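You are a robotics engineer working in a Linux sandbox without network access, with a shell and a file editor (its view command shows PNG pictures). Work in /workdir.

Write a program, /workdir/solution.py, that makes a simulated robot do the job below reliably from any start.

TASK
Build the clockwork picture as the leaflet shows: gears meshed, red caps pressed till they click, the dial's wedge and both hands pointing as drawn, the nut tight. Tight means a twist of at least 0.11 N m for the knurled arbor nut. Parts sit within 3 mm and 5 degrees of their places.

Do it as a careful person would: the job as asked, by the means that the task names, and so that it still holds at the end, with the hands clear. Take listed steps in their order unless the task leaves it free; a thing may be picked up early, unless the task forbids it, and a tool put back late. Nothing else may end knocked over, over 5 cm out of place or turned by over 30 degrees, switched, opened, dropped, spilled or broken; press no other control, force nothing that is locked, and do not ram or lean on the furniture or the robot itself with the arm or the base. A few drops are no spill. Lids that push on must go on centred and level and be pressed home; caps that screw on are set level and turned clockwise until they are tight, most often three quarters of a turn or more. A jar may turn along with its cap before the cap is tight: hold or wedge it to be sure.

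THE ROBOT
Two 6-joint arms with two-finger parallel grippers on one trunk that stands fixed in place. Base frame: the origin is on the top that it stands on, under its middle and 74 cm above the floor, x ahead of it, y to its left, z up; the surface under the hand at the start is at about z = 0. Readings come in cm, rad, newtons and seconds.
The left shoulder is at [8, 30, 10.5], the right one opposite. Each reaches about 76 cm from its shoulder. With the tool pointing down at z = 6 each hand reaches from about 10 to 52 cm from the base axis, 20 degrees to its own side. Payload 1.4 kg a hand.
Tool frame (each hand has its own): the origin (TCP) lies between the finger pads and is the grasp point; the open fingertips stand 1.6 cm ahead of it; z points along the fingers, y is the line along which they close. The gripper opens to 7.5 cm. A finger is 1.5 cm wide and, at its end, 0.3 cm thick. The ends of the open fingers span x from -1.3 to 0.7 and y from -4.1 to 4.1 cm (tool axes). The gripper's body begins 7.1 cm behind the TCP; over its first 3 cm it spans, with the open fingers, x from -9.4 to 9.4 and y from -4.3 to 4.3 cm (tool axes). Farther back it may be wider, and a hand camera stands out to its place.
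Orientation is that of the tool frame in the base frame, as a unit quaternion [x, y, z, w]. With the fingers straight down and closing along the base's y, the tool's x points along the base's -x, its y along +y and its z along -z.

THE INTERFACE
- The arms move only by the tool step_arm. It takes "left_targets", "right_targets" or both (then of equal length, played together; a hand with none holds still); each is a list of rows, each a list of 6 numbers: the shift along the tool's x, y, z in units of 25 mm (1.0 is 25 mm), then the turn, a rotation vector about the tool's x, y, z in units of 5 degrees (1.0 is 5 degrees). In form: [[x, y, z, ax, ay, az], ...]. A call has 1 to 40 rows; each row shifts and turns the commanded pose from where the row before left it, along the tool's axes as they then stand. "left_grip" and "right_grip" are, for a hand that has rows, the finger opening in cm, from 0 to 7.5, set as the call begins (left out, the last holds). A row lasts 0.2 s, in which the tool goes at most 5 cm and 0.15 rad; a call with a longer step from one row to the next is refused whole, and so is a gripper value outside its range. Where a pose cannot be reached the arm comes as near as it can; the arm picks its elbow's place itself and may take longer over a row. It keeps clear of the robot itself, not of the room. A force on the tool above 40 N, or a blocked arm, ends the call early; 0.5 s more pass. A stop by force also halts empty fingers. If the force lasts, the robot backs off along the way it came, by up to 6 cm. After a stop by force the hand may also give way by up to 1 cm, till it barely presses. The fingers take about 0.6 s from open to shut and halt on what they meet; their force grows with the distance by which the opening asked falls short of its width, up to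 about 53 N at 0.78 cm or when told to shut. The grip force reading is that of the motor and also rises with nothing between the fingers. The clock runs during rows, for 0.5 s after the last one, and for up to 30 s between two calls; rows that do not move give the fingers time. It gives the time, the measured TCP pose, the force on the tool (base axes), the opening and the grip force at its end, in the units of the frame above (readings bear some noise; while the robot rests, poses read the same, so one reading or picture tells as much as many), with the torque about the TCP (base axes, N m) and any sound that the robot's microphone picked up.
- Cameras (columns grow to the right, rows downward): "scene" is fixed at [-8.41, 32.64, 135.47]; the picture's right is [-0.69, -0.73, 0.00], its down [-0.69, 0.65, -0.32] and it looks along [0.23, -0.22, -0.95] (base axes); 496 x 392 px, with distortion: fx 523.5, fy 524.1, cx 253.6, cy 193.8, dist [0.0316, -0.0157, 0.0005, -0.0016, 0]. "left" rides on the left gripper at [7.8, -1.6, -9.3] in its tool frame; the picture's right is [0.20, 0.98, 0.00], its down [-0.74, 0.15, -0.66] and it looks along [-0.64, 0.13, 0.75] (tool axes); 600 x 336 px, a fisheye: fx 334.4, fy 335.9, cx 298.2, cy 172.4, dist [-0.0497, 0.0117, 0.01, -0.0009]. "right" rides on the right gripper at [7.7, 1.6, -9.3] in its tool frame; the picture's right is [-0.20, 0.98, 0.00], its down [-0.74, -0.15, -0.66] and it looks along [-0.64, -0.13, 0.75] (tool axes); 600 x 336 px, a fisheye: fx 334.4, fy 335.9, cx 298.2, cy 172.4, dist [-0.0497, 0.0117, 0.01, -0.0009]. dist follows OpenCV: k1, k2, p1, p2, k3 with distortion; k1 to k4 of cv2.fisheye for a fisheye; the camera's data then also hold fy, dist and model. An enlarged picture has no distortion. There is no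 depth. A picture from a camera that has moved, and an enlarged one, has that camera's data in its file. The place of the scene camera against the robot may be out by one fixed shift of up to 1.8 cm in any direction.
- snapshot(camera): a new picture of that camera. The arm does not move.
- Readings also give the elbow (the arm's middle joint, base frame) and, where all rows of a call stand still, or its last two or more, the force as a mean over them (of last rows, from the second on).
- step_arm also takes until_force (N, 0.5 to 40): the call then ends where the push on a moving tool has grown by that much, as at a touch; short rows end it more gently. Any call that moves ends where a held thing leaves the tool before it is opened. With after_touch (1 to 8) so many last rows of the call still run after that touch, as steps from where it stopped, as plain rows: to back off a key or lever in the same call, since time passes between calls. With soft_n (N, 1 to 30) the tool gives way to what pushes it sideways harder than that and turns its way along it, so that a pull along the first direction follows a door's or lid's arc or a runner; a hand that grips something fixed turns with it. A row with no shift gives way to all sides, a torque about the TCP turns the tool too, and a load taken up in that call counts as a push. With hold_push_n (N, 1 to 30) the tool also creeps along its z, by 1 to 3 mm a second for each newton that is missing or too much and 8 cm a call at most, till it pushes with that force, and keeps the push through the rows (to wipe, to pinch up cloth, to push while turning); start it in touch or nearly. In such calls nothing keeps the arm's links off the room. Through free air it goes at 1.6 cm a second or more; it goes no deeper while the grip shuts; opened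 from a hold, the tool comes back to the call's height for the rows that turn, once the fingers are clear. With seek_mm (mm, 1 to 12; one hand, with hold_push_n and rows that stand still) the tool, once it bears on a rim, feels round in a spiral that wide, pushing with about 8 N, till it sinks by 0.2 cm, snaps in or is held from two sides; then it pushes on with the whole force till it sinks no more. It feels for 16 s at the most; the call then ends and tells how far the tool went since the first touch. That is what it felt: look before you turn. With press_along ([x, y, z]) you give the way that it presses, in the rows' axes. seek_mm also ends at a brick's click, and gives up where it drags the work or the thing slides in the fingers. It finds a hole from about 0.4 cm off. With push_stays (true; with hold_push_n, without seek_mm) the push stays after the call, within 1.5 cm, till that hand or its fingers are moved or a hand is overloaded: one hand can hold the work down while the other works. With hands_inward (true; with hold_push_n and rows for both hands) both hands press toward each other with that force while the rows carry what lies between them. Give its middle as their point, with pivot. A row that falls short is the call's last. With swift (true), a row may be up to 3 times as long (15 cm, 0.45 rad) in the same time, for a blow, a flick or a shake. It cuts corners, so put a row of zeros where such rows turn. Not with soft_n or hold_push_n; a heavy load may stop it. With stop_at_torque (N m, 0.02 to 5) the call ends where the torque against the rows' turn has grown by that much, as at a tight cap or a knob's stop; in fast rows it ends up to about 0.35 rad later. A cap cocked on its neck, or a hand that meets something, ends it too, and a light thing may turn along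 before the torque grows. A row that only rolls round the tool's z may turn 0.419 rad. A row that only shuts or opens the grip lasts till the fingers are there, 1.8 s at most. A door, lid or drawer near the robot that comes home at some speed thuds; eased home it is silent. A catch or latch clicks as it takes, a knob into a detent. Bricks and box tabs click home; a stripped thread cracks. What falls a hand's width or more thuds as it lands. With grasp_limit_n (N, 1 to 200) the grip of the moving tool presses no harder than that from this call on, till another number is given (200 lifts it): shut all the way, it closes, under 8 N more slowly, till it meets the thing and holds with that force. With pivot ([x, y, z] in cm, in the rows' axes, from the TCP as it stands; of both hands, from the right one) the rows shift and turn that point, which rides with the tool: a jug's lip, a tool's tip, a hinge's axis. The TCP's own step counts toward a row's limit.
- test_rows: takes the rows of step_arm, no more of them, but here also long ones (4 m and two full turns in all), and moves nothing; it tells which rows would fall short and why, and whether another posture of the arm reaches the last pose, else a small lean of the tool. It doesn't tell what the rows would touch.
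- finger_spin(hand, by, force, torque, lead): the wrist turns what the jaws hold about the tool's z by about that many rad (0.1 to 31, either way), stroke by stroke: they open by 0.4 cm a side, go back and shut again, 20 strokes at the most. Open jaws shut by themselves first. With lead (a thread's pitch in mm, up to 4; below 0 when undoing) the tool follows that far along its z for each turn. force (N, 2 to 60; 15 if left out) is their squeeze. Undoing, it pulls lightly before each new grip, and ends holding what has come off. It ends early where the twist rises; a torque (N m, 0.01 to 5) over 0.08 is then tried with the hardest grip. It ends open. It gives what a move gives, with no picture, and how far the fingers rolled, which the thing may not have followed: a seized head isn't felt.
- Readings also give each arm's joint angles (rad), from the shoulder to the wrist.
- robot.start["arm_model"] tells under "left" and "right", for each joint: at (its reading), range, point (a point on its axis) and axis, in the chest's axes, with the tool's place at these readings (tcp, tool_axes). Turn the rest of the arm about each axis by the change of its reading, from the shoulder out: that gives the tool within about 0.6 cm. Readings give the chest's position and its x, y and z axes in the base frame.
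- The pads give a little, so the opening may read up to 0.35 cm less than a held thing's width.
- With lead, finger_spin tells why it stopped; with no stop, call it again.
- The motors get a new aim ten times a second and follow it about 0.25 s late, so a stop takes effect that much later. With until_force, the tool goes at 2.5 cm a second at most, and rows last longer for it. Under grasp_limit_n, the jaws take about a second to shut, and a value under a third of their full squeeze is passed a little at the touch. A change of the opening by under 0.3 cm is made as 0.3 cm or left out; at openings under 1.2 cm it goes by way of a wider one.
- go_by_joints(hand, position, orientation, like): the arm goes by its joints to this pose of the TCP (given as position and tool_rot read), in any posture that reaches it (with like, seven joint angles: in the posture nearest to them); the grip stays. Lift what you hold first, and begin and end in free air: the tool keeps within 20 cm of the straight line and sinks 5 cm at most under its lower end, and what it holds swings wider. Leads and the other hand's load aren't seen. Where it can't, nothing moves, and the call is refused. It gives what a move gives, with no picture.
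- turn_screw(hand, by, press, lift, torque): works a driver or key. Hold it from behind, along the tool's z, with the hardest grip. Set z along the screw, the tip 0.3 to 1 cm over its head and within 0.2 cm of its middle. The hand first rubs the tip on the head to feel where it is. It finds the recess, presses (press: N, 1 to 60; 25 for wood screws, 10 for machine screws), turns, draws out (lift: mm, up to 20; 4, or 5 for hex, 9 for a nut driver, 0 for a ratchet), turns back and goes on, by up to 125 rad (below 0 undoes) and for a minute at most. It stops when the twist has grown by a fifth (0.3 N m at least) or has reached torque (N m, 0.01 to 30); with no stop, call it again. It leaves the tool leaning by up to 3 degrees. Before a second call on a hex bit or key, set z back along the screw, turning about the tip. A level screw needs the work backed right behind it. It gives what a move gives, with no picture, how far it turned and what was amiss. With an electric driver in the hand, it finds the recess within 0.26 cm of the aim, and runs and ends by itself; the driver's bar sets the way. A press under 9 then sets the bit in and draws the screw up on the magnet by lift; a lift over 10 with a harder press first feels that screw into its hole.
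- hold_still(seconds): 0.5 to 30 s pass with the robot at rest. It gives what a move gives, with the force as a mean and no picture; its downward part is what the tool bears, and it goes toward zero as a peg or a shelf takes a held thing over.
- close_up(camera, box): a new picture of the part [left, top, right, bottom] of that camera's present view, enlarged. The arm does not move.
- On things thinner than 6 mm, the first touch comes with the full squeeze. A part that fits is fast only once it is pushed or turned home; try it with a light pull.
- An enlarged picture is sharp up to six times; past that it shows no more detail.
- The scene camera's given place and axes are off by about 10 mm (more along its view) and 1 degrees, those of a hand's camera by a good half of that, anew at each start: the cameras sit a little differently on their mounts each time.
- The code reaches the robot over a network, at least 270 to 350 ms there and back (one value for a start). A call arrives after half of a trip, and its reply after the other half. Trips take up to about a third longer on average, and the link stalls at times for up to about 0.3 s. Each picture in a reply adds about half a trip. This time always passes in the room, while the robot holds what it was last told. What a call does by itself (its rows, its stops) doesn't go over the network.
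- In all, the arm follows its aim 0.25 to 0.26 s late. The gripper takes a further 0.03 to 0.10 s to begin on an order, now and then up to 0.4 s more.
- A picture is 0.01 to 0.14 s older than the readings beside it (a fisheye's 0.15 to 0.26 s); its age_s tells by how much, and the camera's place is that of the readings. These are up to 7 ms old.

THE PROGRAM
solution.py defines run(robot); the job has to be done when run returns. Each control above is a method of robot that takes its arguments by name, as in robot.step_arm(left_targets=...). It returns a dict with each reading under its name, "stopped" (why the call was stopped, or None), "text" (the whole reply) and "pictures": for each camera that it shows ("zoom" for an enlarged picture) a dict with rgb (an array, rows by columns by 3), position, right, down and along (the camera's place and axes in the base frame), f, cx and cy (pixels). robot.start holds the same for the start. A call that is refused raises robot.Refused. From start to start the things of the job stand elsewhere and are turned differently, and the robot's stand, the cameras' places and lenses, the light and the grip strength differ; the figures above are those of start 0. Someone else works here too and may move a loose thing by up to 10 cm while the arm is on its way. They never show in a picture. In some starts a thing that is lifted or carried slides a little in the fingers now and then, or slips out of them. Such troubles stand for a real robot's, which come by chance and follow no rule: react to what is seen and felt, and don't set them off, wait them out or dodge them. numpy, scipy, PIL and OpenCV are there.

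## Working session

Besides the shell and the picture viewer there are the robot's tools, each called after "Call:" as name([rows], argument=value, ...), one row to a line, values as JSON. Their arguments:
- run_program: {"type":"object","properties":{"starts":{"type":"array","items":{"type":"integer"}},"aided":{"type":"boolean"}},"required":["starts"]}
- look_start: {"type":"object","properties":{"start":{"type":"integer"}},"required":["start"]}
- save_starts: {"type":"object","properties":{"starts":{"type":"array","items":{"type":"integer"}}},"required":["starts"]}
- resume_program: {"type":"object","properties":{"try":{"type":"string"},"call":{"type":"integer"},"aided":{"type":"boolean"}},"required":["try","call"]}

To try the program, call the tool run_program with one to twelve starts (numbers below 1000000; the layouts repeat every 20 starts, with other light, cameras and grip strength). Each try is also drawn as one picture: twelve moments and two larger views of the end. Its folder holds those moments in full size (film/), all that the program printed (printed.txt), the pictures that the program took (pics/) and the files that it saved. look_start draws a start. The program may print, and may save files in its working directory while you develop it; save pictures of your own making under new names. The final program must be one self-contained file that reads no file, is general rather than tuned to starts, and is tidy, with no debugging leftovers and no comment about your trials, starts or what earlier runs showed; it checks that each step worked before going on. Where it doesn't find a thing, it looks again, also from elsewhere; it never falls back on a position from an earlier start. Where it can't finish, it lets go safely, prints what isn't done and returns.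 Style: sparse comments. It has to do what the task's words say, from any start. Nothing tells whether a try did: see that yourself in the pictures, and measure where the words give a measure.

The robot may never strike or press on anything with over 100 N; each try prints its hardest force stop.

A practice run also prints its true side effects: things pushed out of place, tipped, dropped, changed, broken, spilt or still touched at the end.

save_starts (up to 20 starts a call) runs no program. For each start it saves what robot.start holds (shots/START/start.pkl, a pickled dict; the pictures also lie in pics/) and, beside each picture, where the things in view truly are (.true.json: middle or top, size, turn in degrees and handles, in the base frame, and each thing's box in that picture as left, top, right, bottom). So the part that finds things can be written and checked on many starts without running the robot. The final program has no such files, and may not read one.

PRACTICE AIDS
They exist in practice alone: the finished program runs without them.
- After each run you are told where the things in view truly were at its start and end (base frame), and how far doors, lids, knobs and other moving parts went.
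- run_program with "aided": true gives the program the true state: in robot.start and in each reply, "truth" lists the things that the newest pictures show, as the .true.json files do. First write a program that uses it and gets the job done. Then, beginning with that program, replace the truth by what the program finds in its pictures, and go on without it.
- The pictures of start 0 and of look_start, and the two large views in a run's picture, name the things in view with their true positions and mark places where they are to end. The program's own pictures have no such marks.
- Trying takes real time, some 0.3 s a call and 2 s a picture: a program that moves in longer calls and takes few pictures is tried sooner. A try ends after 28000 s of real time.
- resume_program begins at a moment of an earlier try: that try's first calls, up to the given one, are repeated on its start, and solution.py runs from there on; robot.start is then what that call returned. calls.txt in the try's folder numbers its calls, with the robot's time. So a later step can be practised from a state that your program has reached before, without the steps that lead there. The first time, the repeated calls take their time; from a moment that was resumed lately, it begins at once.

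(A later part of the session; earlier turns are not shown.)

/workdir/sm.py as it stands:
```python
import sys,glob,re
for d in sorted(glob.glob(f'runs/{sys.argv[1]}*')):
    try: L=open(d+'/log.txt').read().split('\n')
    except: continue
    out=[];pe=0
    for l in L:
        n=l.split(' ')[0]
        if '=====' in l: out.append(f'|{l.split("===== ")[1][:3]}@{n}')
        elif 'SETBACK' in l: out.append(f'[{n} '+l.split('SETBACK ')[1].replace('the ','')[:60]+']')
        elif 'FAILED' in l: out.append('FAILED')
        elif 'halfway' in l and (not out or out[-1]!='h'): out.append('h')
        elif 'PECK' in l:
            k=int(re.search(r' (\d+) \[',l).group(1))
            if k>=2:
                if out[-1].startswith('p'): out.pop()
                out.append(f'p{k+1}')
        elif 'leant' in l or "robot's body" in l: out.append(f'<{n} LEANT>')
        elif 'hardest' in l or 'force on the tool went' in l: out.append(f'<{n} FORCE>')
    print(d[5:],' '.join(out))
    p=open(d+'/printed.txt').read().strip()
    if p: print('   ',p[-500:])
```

```bash
cd /workdir && python sm.py 021 | tail -80; wc -l src/*.py; ls runs | tail -30
```

```text
021_start8005 |bra@58 |sil@83 |cop@104 |bla@125 |blu@146 |cap@167 |cap@189 |cap@209 |cap@230 |cap@250 h |dia@320 |hou@344 p3 |min@371 |nut@397
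021_start8007 |bra@60 |sil@82 |cop@106 |bla@130 |blu@151 |cap@172 h |cap@212 |cap@232 h |cap@269 h |cap@306 |dia@327 |hou@348 |min@374 [381 fingers do not get round minute hand ] [387 fingers do not get round minute hand ] [393 fingers do not get round minute hand ] [399 fingers do not get round minute hand ] [405 fingers do not get round minute hand ] [411 fingers do not get round minute hand ] [418 fingers do not get round minute hand ] [424 fingers do not get round minute hand ] [430 fingers do not get round minute hand ] [436 fingers do not get round minute hand ] [442 fingers do not get round minute hand ] [448 fingers do not get round minute hand ] h |nut@489
021_start8008 |bra@53 |sil@75 |cop@99 |bla@120 |blu@147 [150 blue gear is not where it was ] |cap@176 h |cap@216 |cap@237 |cap@257 |cap@277 |dia@297 |hou@324 |min@345 p3 |nut@372
021_start8009 |bra@59 |sil@81 |cop@102 p3 |bla@129 p3 |blu@159 [162 blue gear is not where it was ] |cap@188 |cap@208 h |cap@248 [251 cap is out of reach ] |cap@271 |cap@294 [303 cap is out of reach ] [311 cap is out of reach ] [325 cap is out of reach ] [343 cap is not where it was ] [353 cap is out of reach ] [363 cap is out of reach ] [371 cap is out of reach ] [379 cap is out of reach ] [397 cap is not where it was ] [407 cap is out of reach ] [424 cap is not where it was ] [432 cap is out of reach ] [448 cap is out of reach ] h FAILED
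021_start8010 |bra@54 |sil@79 p3 |cop@109 p3 |bla@136 |blu@157 |cap@181 |cap@205 |cap@226 |cap@246 h |cap@288 h |dia@344 [356 slate is not where it was ] h |hou@398 |min@428 |nut@455 h
021_start8011 |bra@63 |sil@85 |cop@109 |bla@133 p7 |blu@172 p4 |cap@205 |cap@225 |cap@247 |cap@267 |cap@287 |dia@307 |hou@328 |min@349 |nut@370
021_start8012 |bra@55 |sil@77 p4 |cop@107 |bla@128 [137 black gear left fingers ] [149 black gear left fingers ] |blu@176 |cap@197 |cap@217 |cap@241 |cap@261 |cap@281 [311 cap does not line up ] h |dia@344 |hou@366 p3 |min@393 |nut@417
021_start8013 |bra@56 p3 |sil@84 |cop@105 |bla@126 p12 |blu@180 p7 |cap@220 |cap@241 |cap@261 |cap@285 |cap@305 h |dia@364 p4 |hou@403 |min@433 |nut@457
021_start8014 |bra@58 [68 brass gear left fingers ] |sil@92 [101 silver gear left fingers ] |cop@124 p3 |bla@151 |blu@172 |cap@193 h |cap@234 h |cap@271 h |cap@308 h |cap@346 h |dia@401 |hou@423 [454 hour hand does not line up ] h |min@488 [520 minute hand does not line up ] h |nut@557 h
021_start8015 |bra@55 |sil@77 p4 |cop@107 |bla@131 p4 |blu@161 p12 [211 blue gear does not go on ] h p4 |cap@256 |cap@276 |cap@300 [309 cap left fingers ] |cap@330 |cap@353 |dia@382 |hou@412 [418 fingers do not get round hour hand ] [424 fingers do not get round hour hand ] |min@448 |nut@476
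021_start8018 |bra@58 p4 |sil@89 |cop@110 |bla@134 |blu@155 p3 |cap@184 [208 cap does not click ] h |cap@237 |cap@261 |cap@284 |cap@306 |dia@328 p12 [378 dial does not go on ] h |hou@411 |min@436 |nut@461
021_start8034 |bra@59 |sil@81 |cop@102 |bla@123 [132 black gear left fingers ] |blu@159 |cap@180 [195 no grasp on cap was settled ] [210 no grasp on cap was settled ] [225 no grasp on cap was settled ] [240 no grasp on cap was settled ] [255 no grasp on cap was settled ] [270 no grasp on cap was settled ] [285 no grasp on cap was settled ] [300 no grasp on cap was settled ] [315 no grasp on cap was settled ] [330 no grasp on cap was settled ] [345 no grasp on cap was settled ] [360 no grasp on cap was settled ] [375 no grasp on cap was settled ] [390 no grasp on cap was settled ] FAILED
  223 src/arm.py
  246 src/bench.py
    9 src/devlog.py
  263 src/fit.py
   92 src/geo.py
  486 src/job.py
  153 src/parts.py
  206 src/plan.py
  152 src/search.py
 1830 total
018_start3006
018_start3019
019_start7002
019_start7005
019_start7008
019_start7013
020_start8000
020_start8001
020_start8002
020_start8003
020_start8004
020_start8006
020_start8010
020_start8014
020_start8016
020_start8017
020_start8018
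020_start8019
021_start8005
021_start8007
021_start8008
021_start8009
021_start8010
021_start8011
021_start8012
021_start8013
021_start8014
021_start8015
021_start8018
021_start8034
```

```bash
cd /workdir && cat src/job.py
```

```text
from plan import *

NO_TURN, SIDEWAYS_ONLY = np.diag([0, 0, 0, 1e7, 1e7, 1e7]), np.diag([0, 0, 1e7, 1e7, 1e7, 1e7])
POINTING = {DIAL: 0, HOUR: -np.pi / 2, MINUTE: np.pi / 2}
TWIST, LEAD = 0.17, 0.08 / (2 * np.pi)


class Job:
    def __init__(self, robot):
        self.troubles = Setback, robot.Refused, ValueError, IndexError, cv2.error
        self.bench = Bench(robot)
        self.planner = Planner(self.bench)
        self.last_seen, self.threaded = {}, None

    def look_at(self, arm, part, afresh):
        """Measures a loose part again; it may have been moved."""
        bench, kind, eye = self.bench, part.kind, arm.eye
        view = arm.zoom(apply(inv(eye), part.middle), kind.radius + (1.5 if afresh else 0.6))
        hidden = bench.cover_of(arm, part, bench.slate if bench.on_slate(part.middle) else None)
        found = track(view, kind, inv(eye) @ part.pose, 1.5 if afresh else 0.5, hidden)
        if found.score < 0.7 or afresh and kind is CAP:
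            found = best_of(found, locate(view, kind, eye, part.middle, 2 if afresh else 1, hidden, 0.7))
        seen = Part(kind, eye @ found.T)
        if kind is CAP and seen.tilt < 7 * DEG:
            level = inv(eye) @ turned(seen.pose, turn_onto(seen.pose[:3, 2], UP), seen.middle)
            seen.pose = eye @ refine(view, kind, [Fit(level)], hidden, 1, (level, NO_TURN)).T
        log("look", kind.name, found.score, found.count, seen.middle, seen.middle - part.middle, seen.tilt / DEG)
        bench.loose.remove(part)
        self.last_seen[kind] = part.middle
        sure = found.score > (GOOD if afresh else 0.45) and found.count > 35 and has_colour(arm, view, kind, found.T)
        if sure and not bench.is_fitted(seen):
            return bench.remember(kind, like(kind, seen.pose, part.pose))
        if afresh:
            bench.scan(arm, [kind], True, [])
            for other in bench.loose:
                if other.kind is kind and norm(other.middle - part.middle) < (5 if kind is CAP else 15):
                    return other
        raise Setback(f"the {kind.name} is not where it was")

    def approach(self, part, seats):
        """Brings a hand over the part; gives the hand, the part as now seen, the grasp and whether it is final."""
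        arm, hold, direct = self.planner.choose(part, seats)
        for _ in range(5):
            self.bench.make_way(arm)
            over = part.pose @ hold @ frame(p=(0, 0, -4.0))
            self.planner.failed.append(part.pose @ hold)
            arm.travel(arm.raised(over, over[2, 3]), height=EMPTY_HEIGHT, grip=opening_for(part.kind))
            self.planner.failed.pop()
            before, part = part, self.look_at(arm, part, True)
            other, hold, direct = self.planner.choose(part, seats, arm)
            if other is arm and gap(arm.tool, part.pose @ hold)[1] < 35 * DEG and norm(part.middle - before.middle) < 2:
                return arm, part, hold, direct
            arm = other
        raise Setback(f"no grasp on the {part.kind.name} was settled")

    def pick(self, arm, part, hold):
        kind = part.kind
        self.planner.failed.append(part.pose @ hold)
        near = part.pose @ hold @ frame(p=(0, 0, -1.7))
        arm.move(near @ frame(p=(0, 0, -0.8)), near, stride=1.5)
        before, part = part, self.look_at(arm, part, False)
        if norm(part.middle - before.middle) > 0.8 or angle(part.pose[:3, 2], before.pose[:3, 2]) > 12 * DEG:
            raise Setback(f"the {kind.name} has moved")
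        grasp = part.pose @ hold
        if not arm.move(grasp @ frame(p=(0, 0, -1.2)), grasp, stride=0.4, until_force=7):
            arm.move(arm.tool @ frame(p=(0, 0, -0.15)))
        miss = apply(inv(grasp), arm.tool[:3, 3])
        log("grasp miss", miss, gap(grasp, arm.tool)[1] / DEG)
        if miss[2] < (-0.95 if kind is CAP else -0.45):
            raise Setback(f"the fingers do not get round the {kind.name}")
        if abs(miss[0]) > 0.15:
            arm.move(arm.tool @ frame(p=(-miss[0], 0, 0)))
        part.in_hand = centred(inv(arm.tool) @ part.pose)
        arm.grip(0)
        self.bench.loose.remove(part)
        arm.load = part
        self.lift(arm, -1.8 * arm.tool[:3, 2])
        self.check_load(arm)
        self.planner.failed.pop()

    def lift(self, arm, way):
        """Lifts the held part, unless it proves fast on the slate."""
        start, on_slate = arm.tool, self.bench.on_slate(arm.tool[:3, 3])
        self.check_grip(arm)
        for length in (0.6, norm(way)) if on_slate else (norm(way),):
            arm.move(shifted(start, length * unit(way)), stride=0.8)
            self.check_grip(arm)
            if on_slate and arm.force[2] < -7:
                arm.move(start, stride=0.4)
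                part = self.let_go(arm)
                if part.kind is CAP:
                    self.bench.fitted.append(Part(CAP, inv(self.bench.slate) @ part.pose))
                elif part.kind is NUT:
                    self.threaded = inv(self.bench.slate) @ part.pose
                raise Setback(f"the {part.kind.name} is fast")

    def check_grip(self, arm):
        part = arm.load
        part.pose = arm.tool @ part.in_hand
        self.last_seen[part.kind] = part.middle
        if arm.opening < min(part.kind.width, 1.6) - 0.9:
            arm.load = None
            raise Setback(f"the {part.kind.name} left the fingers")

    def find_load(self, arm, slate=None):
        """Measures how the part sits in the fingers; False if it cannot be made out."""
        self.check_grip(arm)
        part, hidden = arm.load, self.bench.cover_of(arm, arm.load, slate)
        kind, T = part.kind, inv(arm.mount) @ part.in_hand
        view = arm.zoom(apply(T, [0, 0, kind.height / 2]), kind.radius + 0.4)
        found = track(view, kind, T, 0.6, hidden)
        if found.score < 0.65:
            edges, pinch = view.edge_map(T[2, 3]), apply(T, [0, 0, kind.tip + 0.4])
            swung = [turned(shifted(T, d * unit(T[:3, 3])), rot(a * DEG * arm.mount[1, :3]), pinch)
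                     for a in range(-32, 33, 8) for d in (-0.5, 0, 0.5)]
            seeds = [edges.search(kind.shape, S @ frame(rot_z(b * DEG)), 1, hidden) for S in swung for b in (-8, 0, 8)]
            found = best_of(found, refine(view, kind, seeds, hidden, 5))
        shift, turn = gap(like(kind, found.T, T), T)
        if shift > 0.15 or turn > 2 * DEG:
            unmoved = refine(view, kind, [Fit(T)], hidden, 1, (T, SIDEWAYS_ONLY))
            log("unmoved", shift, turn / DEG, found.score, found.count, unmoved.score, unmoved.count)
            if found.score * found.count < 1.15 * unmoved.score * unmoved.count:
                found = unmoved
        if kind is CAP and angle(found.T[:3, 2], T[:3, 2]) < 4 * DEG:
            log("free", found.score, (arm.mount @ found.T)[:3, 3], (arm.mount @ found.T)[:2, 2] / DEG)
            middle = apply(found.T, [0, 0, 0.5])
            steady = turned(found.T, turn_onto(found.T[:3, 2], T[:3, 2]), middle)
            found.T = refine(view, kind, [Fit(steady)], hidden, 1, (steady, NO_TURN)).T
        now = like(kind, arm.mount @ found.T, part.in_hand)
        log("load", kind.name, found.score, found.count, now[:3, 3], "d", (now - part.in_hand)[:3, 3], rotvec(now[:3, :3] @ part.in_hand[:3, :3].T) / DEG, "axis", now[:2, 2] / DEG)
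        if found.score > 0.42:
            part.in_hand, part.pose = now, arm.tool @ now
        return found.score > 0.42

    def check_load(self, arm, slate=None):
        if not self.find_load(arm, slate):
            raise Setback(f"the {arm.load.kind.name} is not made out in the fingers")

    def carry(self, arm, *stops):
        for _ in range(3):
            arrived = arm.travel(*stops, height=CARRY_HEIGHT)
            self.check_grip(arm)
            if arrived:
                return
        raise Setback("the arm is blocked")

    def let_go(self, arm):
        part = arm.load
        part.pose, arm.load = arm.tool @ part.in_hand, None
        arm.grip(min(7.5, part.kind.width + 1.0))
        self.withdraw(arm)
        return part

    def withdraw(self, arm):
        away = shifted(arm.tool, UP * 2.5)
        arm.move(shifted(arm.tool, UP * 1.2), arm.raised(away, away[2, 3]), stride=1.0)

    def put_down(self, arm, depth):
        """Lowers the held part by up to depth, till it touches, and leaves it there."""
        arm.move(shifted(arm.tool, -UP * depth), stride=0.2, until_force=8)
        self.check_grip(arm)
        part = self.let_go(arm)
        up = part.pose[:3, 2]
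        rest = UP if part.tilt < 45 * DEG else -UP if part.tilt > 135 * DEG else unit(up * [1, 1, 0])
        self.bench.remember(part.kind, turned(part.pose, turn_onto(up, rest), part.middle))

    def set_down(self, arm, seats):
        """Sets the held part on a free place, to be taken again."""
        there = None
        for _ in range(4):
            T = self.planner.halfway(arm, arm.load, seats)
            if there is not None and norm(T[:2, 3] - there[:2, 3]) < 1.5:
                break
            there = T
            self.carry(arm, arm.raised(T, CARRY_HEIGHT))
            self.bench.floor.update(Overview(arm).floor())
            self.find_load(arm)
        self.carry(arm, shifted(T, UP * 2.5), shifted(T, UP * 1.4))
        self.put_down(arm, 2.0)

    def regain_slate(self, arm):
        with contextlib.suppress(*self.troubles):
            arm.move(shifted(arm.tool, UP * 2), stride=0.8)
            self.bench.find_slate(arm)

    def unload(self, seats):
        """Frees the hands after a setback."""
        for arm in self.bench.arms:
            with contextlib.suppress(*self.troubles):
                if arm.load:
                    self.lift(arm, UP * np.clip(CARRY_HEIGHT - arm.tool[2, 3], 0.7, 4))
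                    self.set_down(arm, seats)
            with contextlib.suppress(*self.troubles):
                if arm.load:
                    self.put_down(arm, arm.load.pose[2, 3] + 0.5)

    def off_seat(self, arm, slate, seat):
        """The held part's pose in the frame of its seat."""
        return inv(slate @ seat) @ arm.tool @ arm.load.in_hand

    def measure(self, arm, slate, seat):
        self.check_grip(arm)
        slate = self.bench.sight(arm, slate)
        self.check_load(arm, slate)
        off = self.off_seat(arm, slate, seat)
        log("off", off[:3, 3], rotvec(off[:3, :3]) / DEG)
        return slate, off

    def over(self, arm, slate, seat, height):
        """The tool pose that holds the part this high over its seat."""
        return slate @ shifted(seat, UP * height) @ inv(arm.load.in_hand)

    def line_up(self, arm, seats, top):
        """Brings the held part over its post; gives the slate's pose and the seat that suits the arm."""
        part = arm.load
        costs = self.planner.seatings(arm, part.kind, seats, inv(part.in_hand)[None])[0]
        if costs.min() >= NO_WAY:
            raise Setback(f"the {part.kind.name} cannot be seated as it is held")
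        seat, slate = seats[costs.argmin()], None
        rise = top - seat[2, 3]
        start = self.over(arm, self.bench.slate, seat, rise + 1.4)
        self.carry(arm, arm.raised(start, start[2, 3]))
        for _ in range(7):
            slate, off = self.measure(arm, slate, seat)
            aside, turn = norm(off[:2, 3]), norm(rotvec(off[:3, :3]))
            if aside < 0.15 and off[2, 3] < rise + 0.7 and turn < 1.5 * DEG:
                return slate, seat
            if aside > 1.5:
                self.carry(arm, self.over(arm, slate, seat, rise + 1.0))
            else:
                arm.move(*(self.over(arm, slate, seat, rise + h) for h in (0.9, 0.45)), stride=0.4, until_force=12)
        raise Setback(f"the {part.kind.name} does not line up")

    def lower(self, arm, slate, seat, hop, height):
        """Lifts the held part by hop, centres it and lets it down to the height, or till it touches."""
        now = self.off_seat(arm, slate, seat)[2, 3]
        stops = [shifted(arm.tool, slate[:3, 2] * hop)] if hop else []
        stops += [self.over(arm, slate, seat, h) for h in (now + hop - 0.1, height)]
        arm.move(*stops, stride=0.25, until_force=8)

    def push(self, arm, slate, force, **options):
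        down = (-slate[:3, 2] @ arm.tool[:3, :3]).tolist()
        arm.step([STILL] * 6, hold_push_n=force, press_along=down, **options)

    def slide_on(self, arm, seats, top, home):
        """Lets the held part down its post until it is less than home over its seat."""
        kind, blocks = arm.load.kind, 0
        slate, seat = self.line_up(arm, seats, top)
        aim = seat
        for attempt in range(12):
            if attempt % 4 == 3:
                self.push(arm, slate, 10, seek_mm=5)
            else:
                self.lower(arm, slate, aim, 0.45 if attempt else 0, home - 0.3)
            slate, off = self.measure(arm, slate, seat)
            log("PECK", kind.name, attempt, off[:3, 3], arm.heard)
            aside, askew = norm(off[:2, 3]), kind.pointed and abs(heading(off[:3, 0])) > 2 * DEG
            if off[2, 3] < home and aside < 0.3 and not askew:
                return slate, seat
            if aside > 0.6 or angle(off[:3, 2], UP) > 7 * DEG:
                break
            if kind in GEARS.values() and abs(off[2, 3] - 0.6) < 0.2:
                blocks += 1
                aim = seat @ frame(rot_z(kind.period * wrap(0.4 * (blocks - 1), 1)))
        raise Setback(f"the {kind.name} does not go on")

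    def snap_on(self, arm, seats, top):
        arm.heard = ""
        slate, seat = self.slide_on(arm, seats, top, 0.45)
        for force in (15, 22, 30):
            if "snap" not in arm.heard:
                self.push(arm, slate, force)
        log("SNAP", arm.heard)
        if "snap" not in arm.heard:
            raise Setback("the cap does not click")
        self.bench.fitted.append(Part(CAP, seat))
        self.let_go(arm)

    def screw_on(self, arm, seats, top):
        slate, seat = self.slide_on(arm, seats, top, 0.6)
        self.push(arm, slate, 5)
        self.check_grip(arm)
        self.threaded = inv(slate) @ self.let_go(arm).pose
        self.tighten(seat)

    def round_nut(self, slate, yaw, height=0.0):
        """The tool pose that has the fingers on two flats of the nut, as near to the yaw as the flats allow."""
        flats = heading(self.threaded[:3, 0])
        flats += NUT.period * np.floor((yaw + 8 * DEG - heading(slate[:3, 0]) - flats) / NUT.period)
        return slate @ frame(rot_z(flats) @ DOWN, [*self.threaded[:2, 3], self.threaded[2, 3] + NUT.tip + TIP + height])

    def roll(self, arm, slate, turn):
        """Turns the gripped nut clockwise along its thread; False if the twist ends that."""
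        axis, start = slate[:3, 2], arm.tool
        stops = [shifted(turned(start, rot(-a * axis), apply(slate, self.threaded[:3, 3])), -a * LEAD * axis)
                 for a in np.linspace(0, turn, int(turn / 0.43) + 2)[1:]]
        arm.move(*stops, stop_at_torque=TWIST)
        self.threaded = self.threaded @ frame(rot_z(heading(arm.tool[:3, 0]) - heading(start[:3, 0])))
        log("roll", turn, (heading(start[:3, 0]) - heading(arm.tool[:3, 0])) % (2 * np.pi), "miss", (arm.tool - stops[-1])[:3, 3], arm.force, arm.heard)
        return "torque" not in (arm.reply["stopped"] or "")

    def tighten(self, seat):
        """Turns the nut down stroke by stroke; before each the open fingers are set round it anew."""
        bench, heights, stops, rolled = self.bench, [self.threaded[2, 3] - seat[2, 3]], 0, 0
        arm, first, last = self.planner.stroke(Part(NUT, bench.slate @ seat))
        bench.make_way(arm)
        over, wide = self.round_nut(bench.slate, first, 3), opening_for(NUT) + 0.4
        arm.travel(arm.raised(over, over[2, 3]), height=EMPTY_HEIGHT, grip=wide)
        slate = bench.sight(arm)
        arm.move(self.round_nut(slate, first, 1.5), stride=0.5, until_force=8)
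        while stops < 2 and rolled < 70 and self.threaded is not None:
            slate = bench.sight(arm, slate)
            pose = self.find_on_slate(arm, slate, NUT, self.threaded)
            if pose is not None:
                heights.append(pose[2, 3] - seat[2, 3])
                self.threaded = frame(rot_z(heading(pose[:3, 0])), seat[:3, 3] + UP * np.median(heights[-3:]))
            height, grasp = np.median(heights[-3:]), self.round_nut(slate, first)
            arm.move(shifted(grasp, UP * 0.3), grasp, stride=0.3, until_force=8)
            arm.grip(NUT.width - 0.55)
            held, turn = arm.opening > NUT.width - 0.35, (heading(-grasp[:3, 0]) - last) % (2 * np.pi)
            stops = stops + 1 if held and not self.roll(arm, slate, turn) and height < 0.2 else 0
            rolled += turn
            arm.grip(wide)
            arm.move(shifted(arm.tool, UP * 0.4), self.round_nut(slate, first, 0.5))
            if not held and pose is None or rolled > 18 and height > 0.42:
                bench.remember(NUT, slate @ self.threaded)
                self.threaded = None
        self.withdraw(arm)
        if stops < 2:
            raise Setback("the nut does not come tight")
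        bench.fitted.append(Part(NUT, self.threaded))

    def find_on_slate(self, arm, slate, kind, expected):
        """The pose, in the slate's frame, of a part that lies about as expected; None if it is not seen."""
        part = Part(kind, slate @ expected)
        T, hidden = inv(arm.eye) @ part.pose, self.bench.cover_of(arm, part, slate)
        view = arm.zoom(apply(T, [0, 0, kind.height / 2]), kind.radius + 0.5)
        found = track(view, kind, T, 0.6, hidden)
        if found.score < 0.65:
            found = best_of(found, locate(view, kind, arm.eye, part.middle, 0.8, hidden))
        pose = like(kind, inv(slate) @ arm.eye @ found.T, expected)
        log("on slate", kind.name, found.score, found.count, pose[:3, 3], (inv(expected) @ pose)[:3, 3], rotvec((inv(expected) @ pose)[:3, :3]) / DEG)
        return pose if found.score > 0.45 and found.count > 30 else None

    def inspect(self, arm, kind, slate, seat):
        """Books a part that has been let go as fitted if it sits in its seat, else as loose."""
        bench = self.bench
        for look in range(3):
            if look:
                radius, azimuth = arm.chain.polar(slate @ seat)[:2]
                T = arm.chain.pose(radius, azimuth, EMPTY_HEIGHT, (60, -60)[look - 1] * DEG)
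                arm.travel(arm.raised(T, EMPTY_HEIGHT), height=EMPTY_HEIGHT, grip=7.5)
            slate = bench.sight(arm, None if look else slate)
            pose = self.find_on_slate(arm, slate, kind, seat)
            if pose is not None and is_seated(kind, inv(seat) @ pose):
                bench.fitted.append(Part(kind, pose))
                return
        if pose is not None:
            bench.remember(kind, slate @ pose)
        raise Setback(f"the {kind.name} is not home")

    def seats(self, kind, place):
        """All poses on the slate in which this part is rightly seated."""
        if kind.pointed:
            yaws = [POINTING[kind]]
        elif kind.large:
            yaw = 0
            for other in self.bench.fitted:
                line = (place - other.pose[:3, 3])[:2]
                if other.kind.large and norm(line) < kind.radius + other.kind.radius:
                    phase = (heading(line) - heading(other.pose[:3, 0])) / other.kind.period
                    yaw = heading(-line) + (phase + 0.5) * kind.period
            yaws = yaw + np.arange(0, 2 * np.pi - 0.01, kind.period)
        else:
            yaws = np.arange(0, 360, 15) * DEG
        return np.array([frame(rot_z(yaw), place) for yaw in yaws])

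    def attempt(self, kind, seats):
        """Takes a part to its seat, or to a place from which it is better to take."""
        bench, top = self.bench, ARBOR_TOP if kind.pointed or kind is NUT else PIN_TOP
        if self.threaded is not None:
            return self.tighten(seats[0])
        if not any(p.kind is kind for p in bench.loose):
            bench.hunt(kind, self.last_seen.pop(kind, None))
        goal = apply(bench.slate, seats[0, :3, 3])
        part = min((p for p in bench.loose if p.kind is kind),
                   key=lambda p: norm(p.middle - goal) + p.tilt * 10 - 40 * bench.on_slate(p.middle))
        arm, part, hold, direct = self.approach(part, seats)
        self.pick(arm, part, hold)
        if not direct:
            self.set_down(arm, seats)
        elif kind is CAP:
            self.snap_on(arm, seats, top)
        elif kind is NUT:
            self.screw_on(arm, seats, top)
        else:
            slate, seat = self.slide_on(arm, seats, top, 0.15)
            self.let_go(arm)
            self.inspect(arm, kind, slate, seat)

    def is_done(self, kind, place):
        return any(p.kind is kind and norm(p.pose[:3, 3] - place) < 1 for p in self.bench.fitted)

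    def install(self, kind, place):
        self.planner.failed.clear()
        self.last_seen.clear()
        for _ in range(14):
            if self.is_done(kind, place):
                break
            seats = self.seats(kind, place)
            try:
                self.attempt(kind, seats)
            except self.troubles as trouble:
                log("SETBACK", trouble, "" if isinstance(trouble, Setback) else __import__("traceback").format_exc())
                print(f"{kind.name}: {trouble}")
                if isinstance(trouble, Astray):
                    self.regain_slate(trouble.arm)
                self.unload(seats)
                if isinstance(trouble, Lost):
                    break
        return self.is_done(kind, place)

    def build(self):
        bench = self.bench
        for arm in bench.arms * 2:
            with contextlib.suppress(*self.troubles):
                if not arm.offsets.any():
                    bench.find_slate(arm)
        if bench.slate is None:
            return print("The slate was not found.")
        for arm in bench.arms:
            with contextlib.suppress(*self.troubles):
                bench.survey(arm, [kind for kind in KINDS if (kind in GEARS.values()) == (arm is bench.left)])
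        for kind, place in STEPS:
            log("=====", kind.name)
            if not self.install(kind, place):
                log("FAILED", kind.name)
                return
        with contextlib.suppress(*self.troubles):
            self.review()

    def review(self):
        """Looks over the finished picture; the nut may have dragged a hand round within the play of its hole."""
        bench = self.bench
        arm = min(bench.arms, key=lambda a: norm(bench.slate[:3, 3] - a.chain.base))
        bench.face_slate(arm, 13, 0, 15, 0, grip=0)
        slate = bench.sight(arm)
        for part in [p for p in bench.fitted if p.kind in (HOUR, MINUTE)]:
            pose = self.find_on_slate(arm, slate, part.kind, part.pose)
            if pose is not None and gap(pose, part.pose)[0] < 0.4:
                if 5 * DEG < abs(wrap(heading(pose[:3, 0]) - POINTING[part.kind])) < 12 * DEG:
                    bench.fitted.remove(part)

    def finish(self):
        """Takes the hands clear and tells how far the job got."""
        for arm in self.bench.arms:
            with contextlib.suppress(*self.troubles):
                if arm.load:
                    self.let_go(arm)
                self.bench.stand_back(arm)
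        undone = [kind.name for kind, place in STEPS if not self.is_done(kind, place)]
        print("Not done: " + ", ".join(undone) if undone else "The clockwork picture is built.")


def is_seated(kind, off):
    askew = kind.pointed and abs(heading(off[:3, 0])) > 3.2 * DEG
    return norm(off[:2, 3]) < 0.25 and abs(off[2, 3]) < 0.2 and angle(off[:3, 2], UP) < 5 * DEG and not askew


def like(kind, T, reference):
    """The pose that looks the same as T and is turned most nearly like the reference."""
    R = T[:3, :3].T @ reference[:3, :3]
    turn = np.arctan2(R[1, 0] - R[0, 1], R[0, 0] + R[1, 1])
    return T @ frame(rot_z(kind.period * round(turn / kind.period) if kind.period else turn))


def centred(T):
    """A part's pose in the tool frame once the fingers have closed on it."""
    axis, point = T[:3, 2], apply(T, [0, 0, 0.6])
    return shifted(turned(T, turn_onto(axis, unit(axis * [1, 0, 1])), point), [0, -point[1], 0])


def run(robot):
    job = Job(robot)
    job.build()
    job.finish()
```

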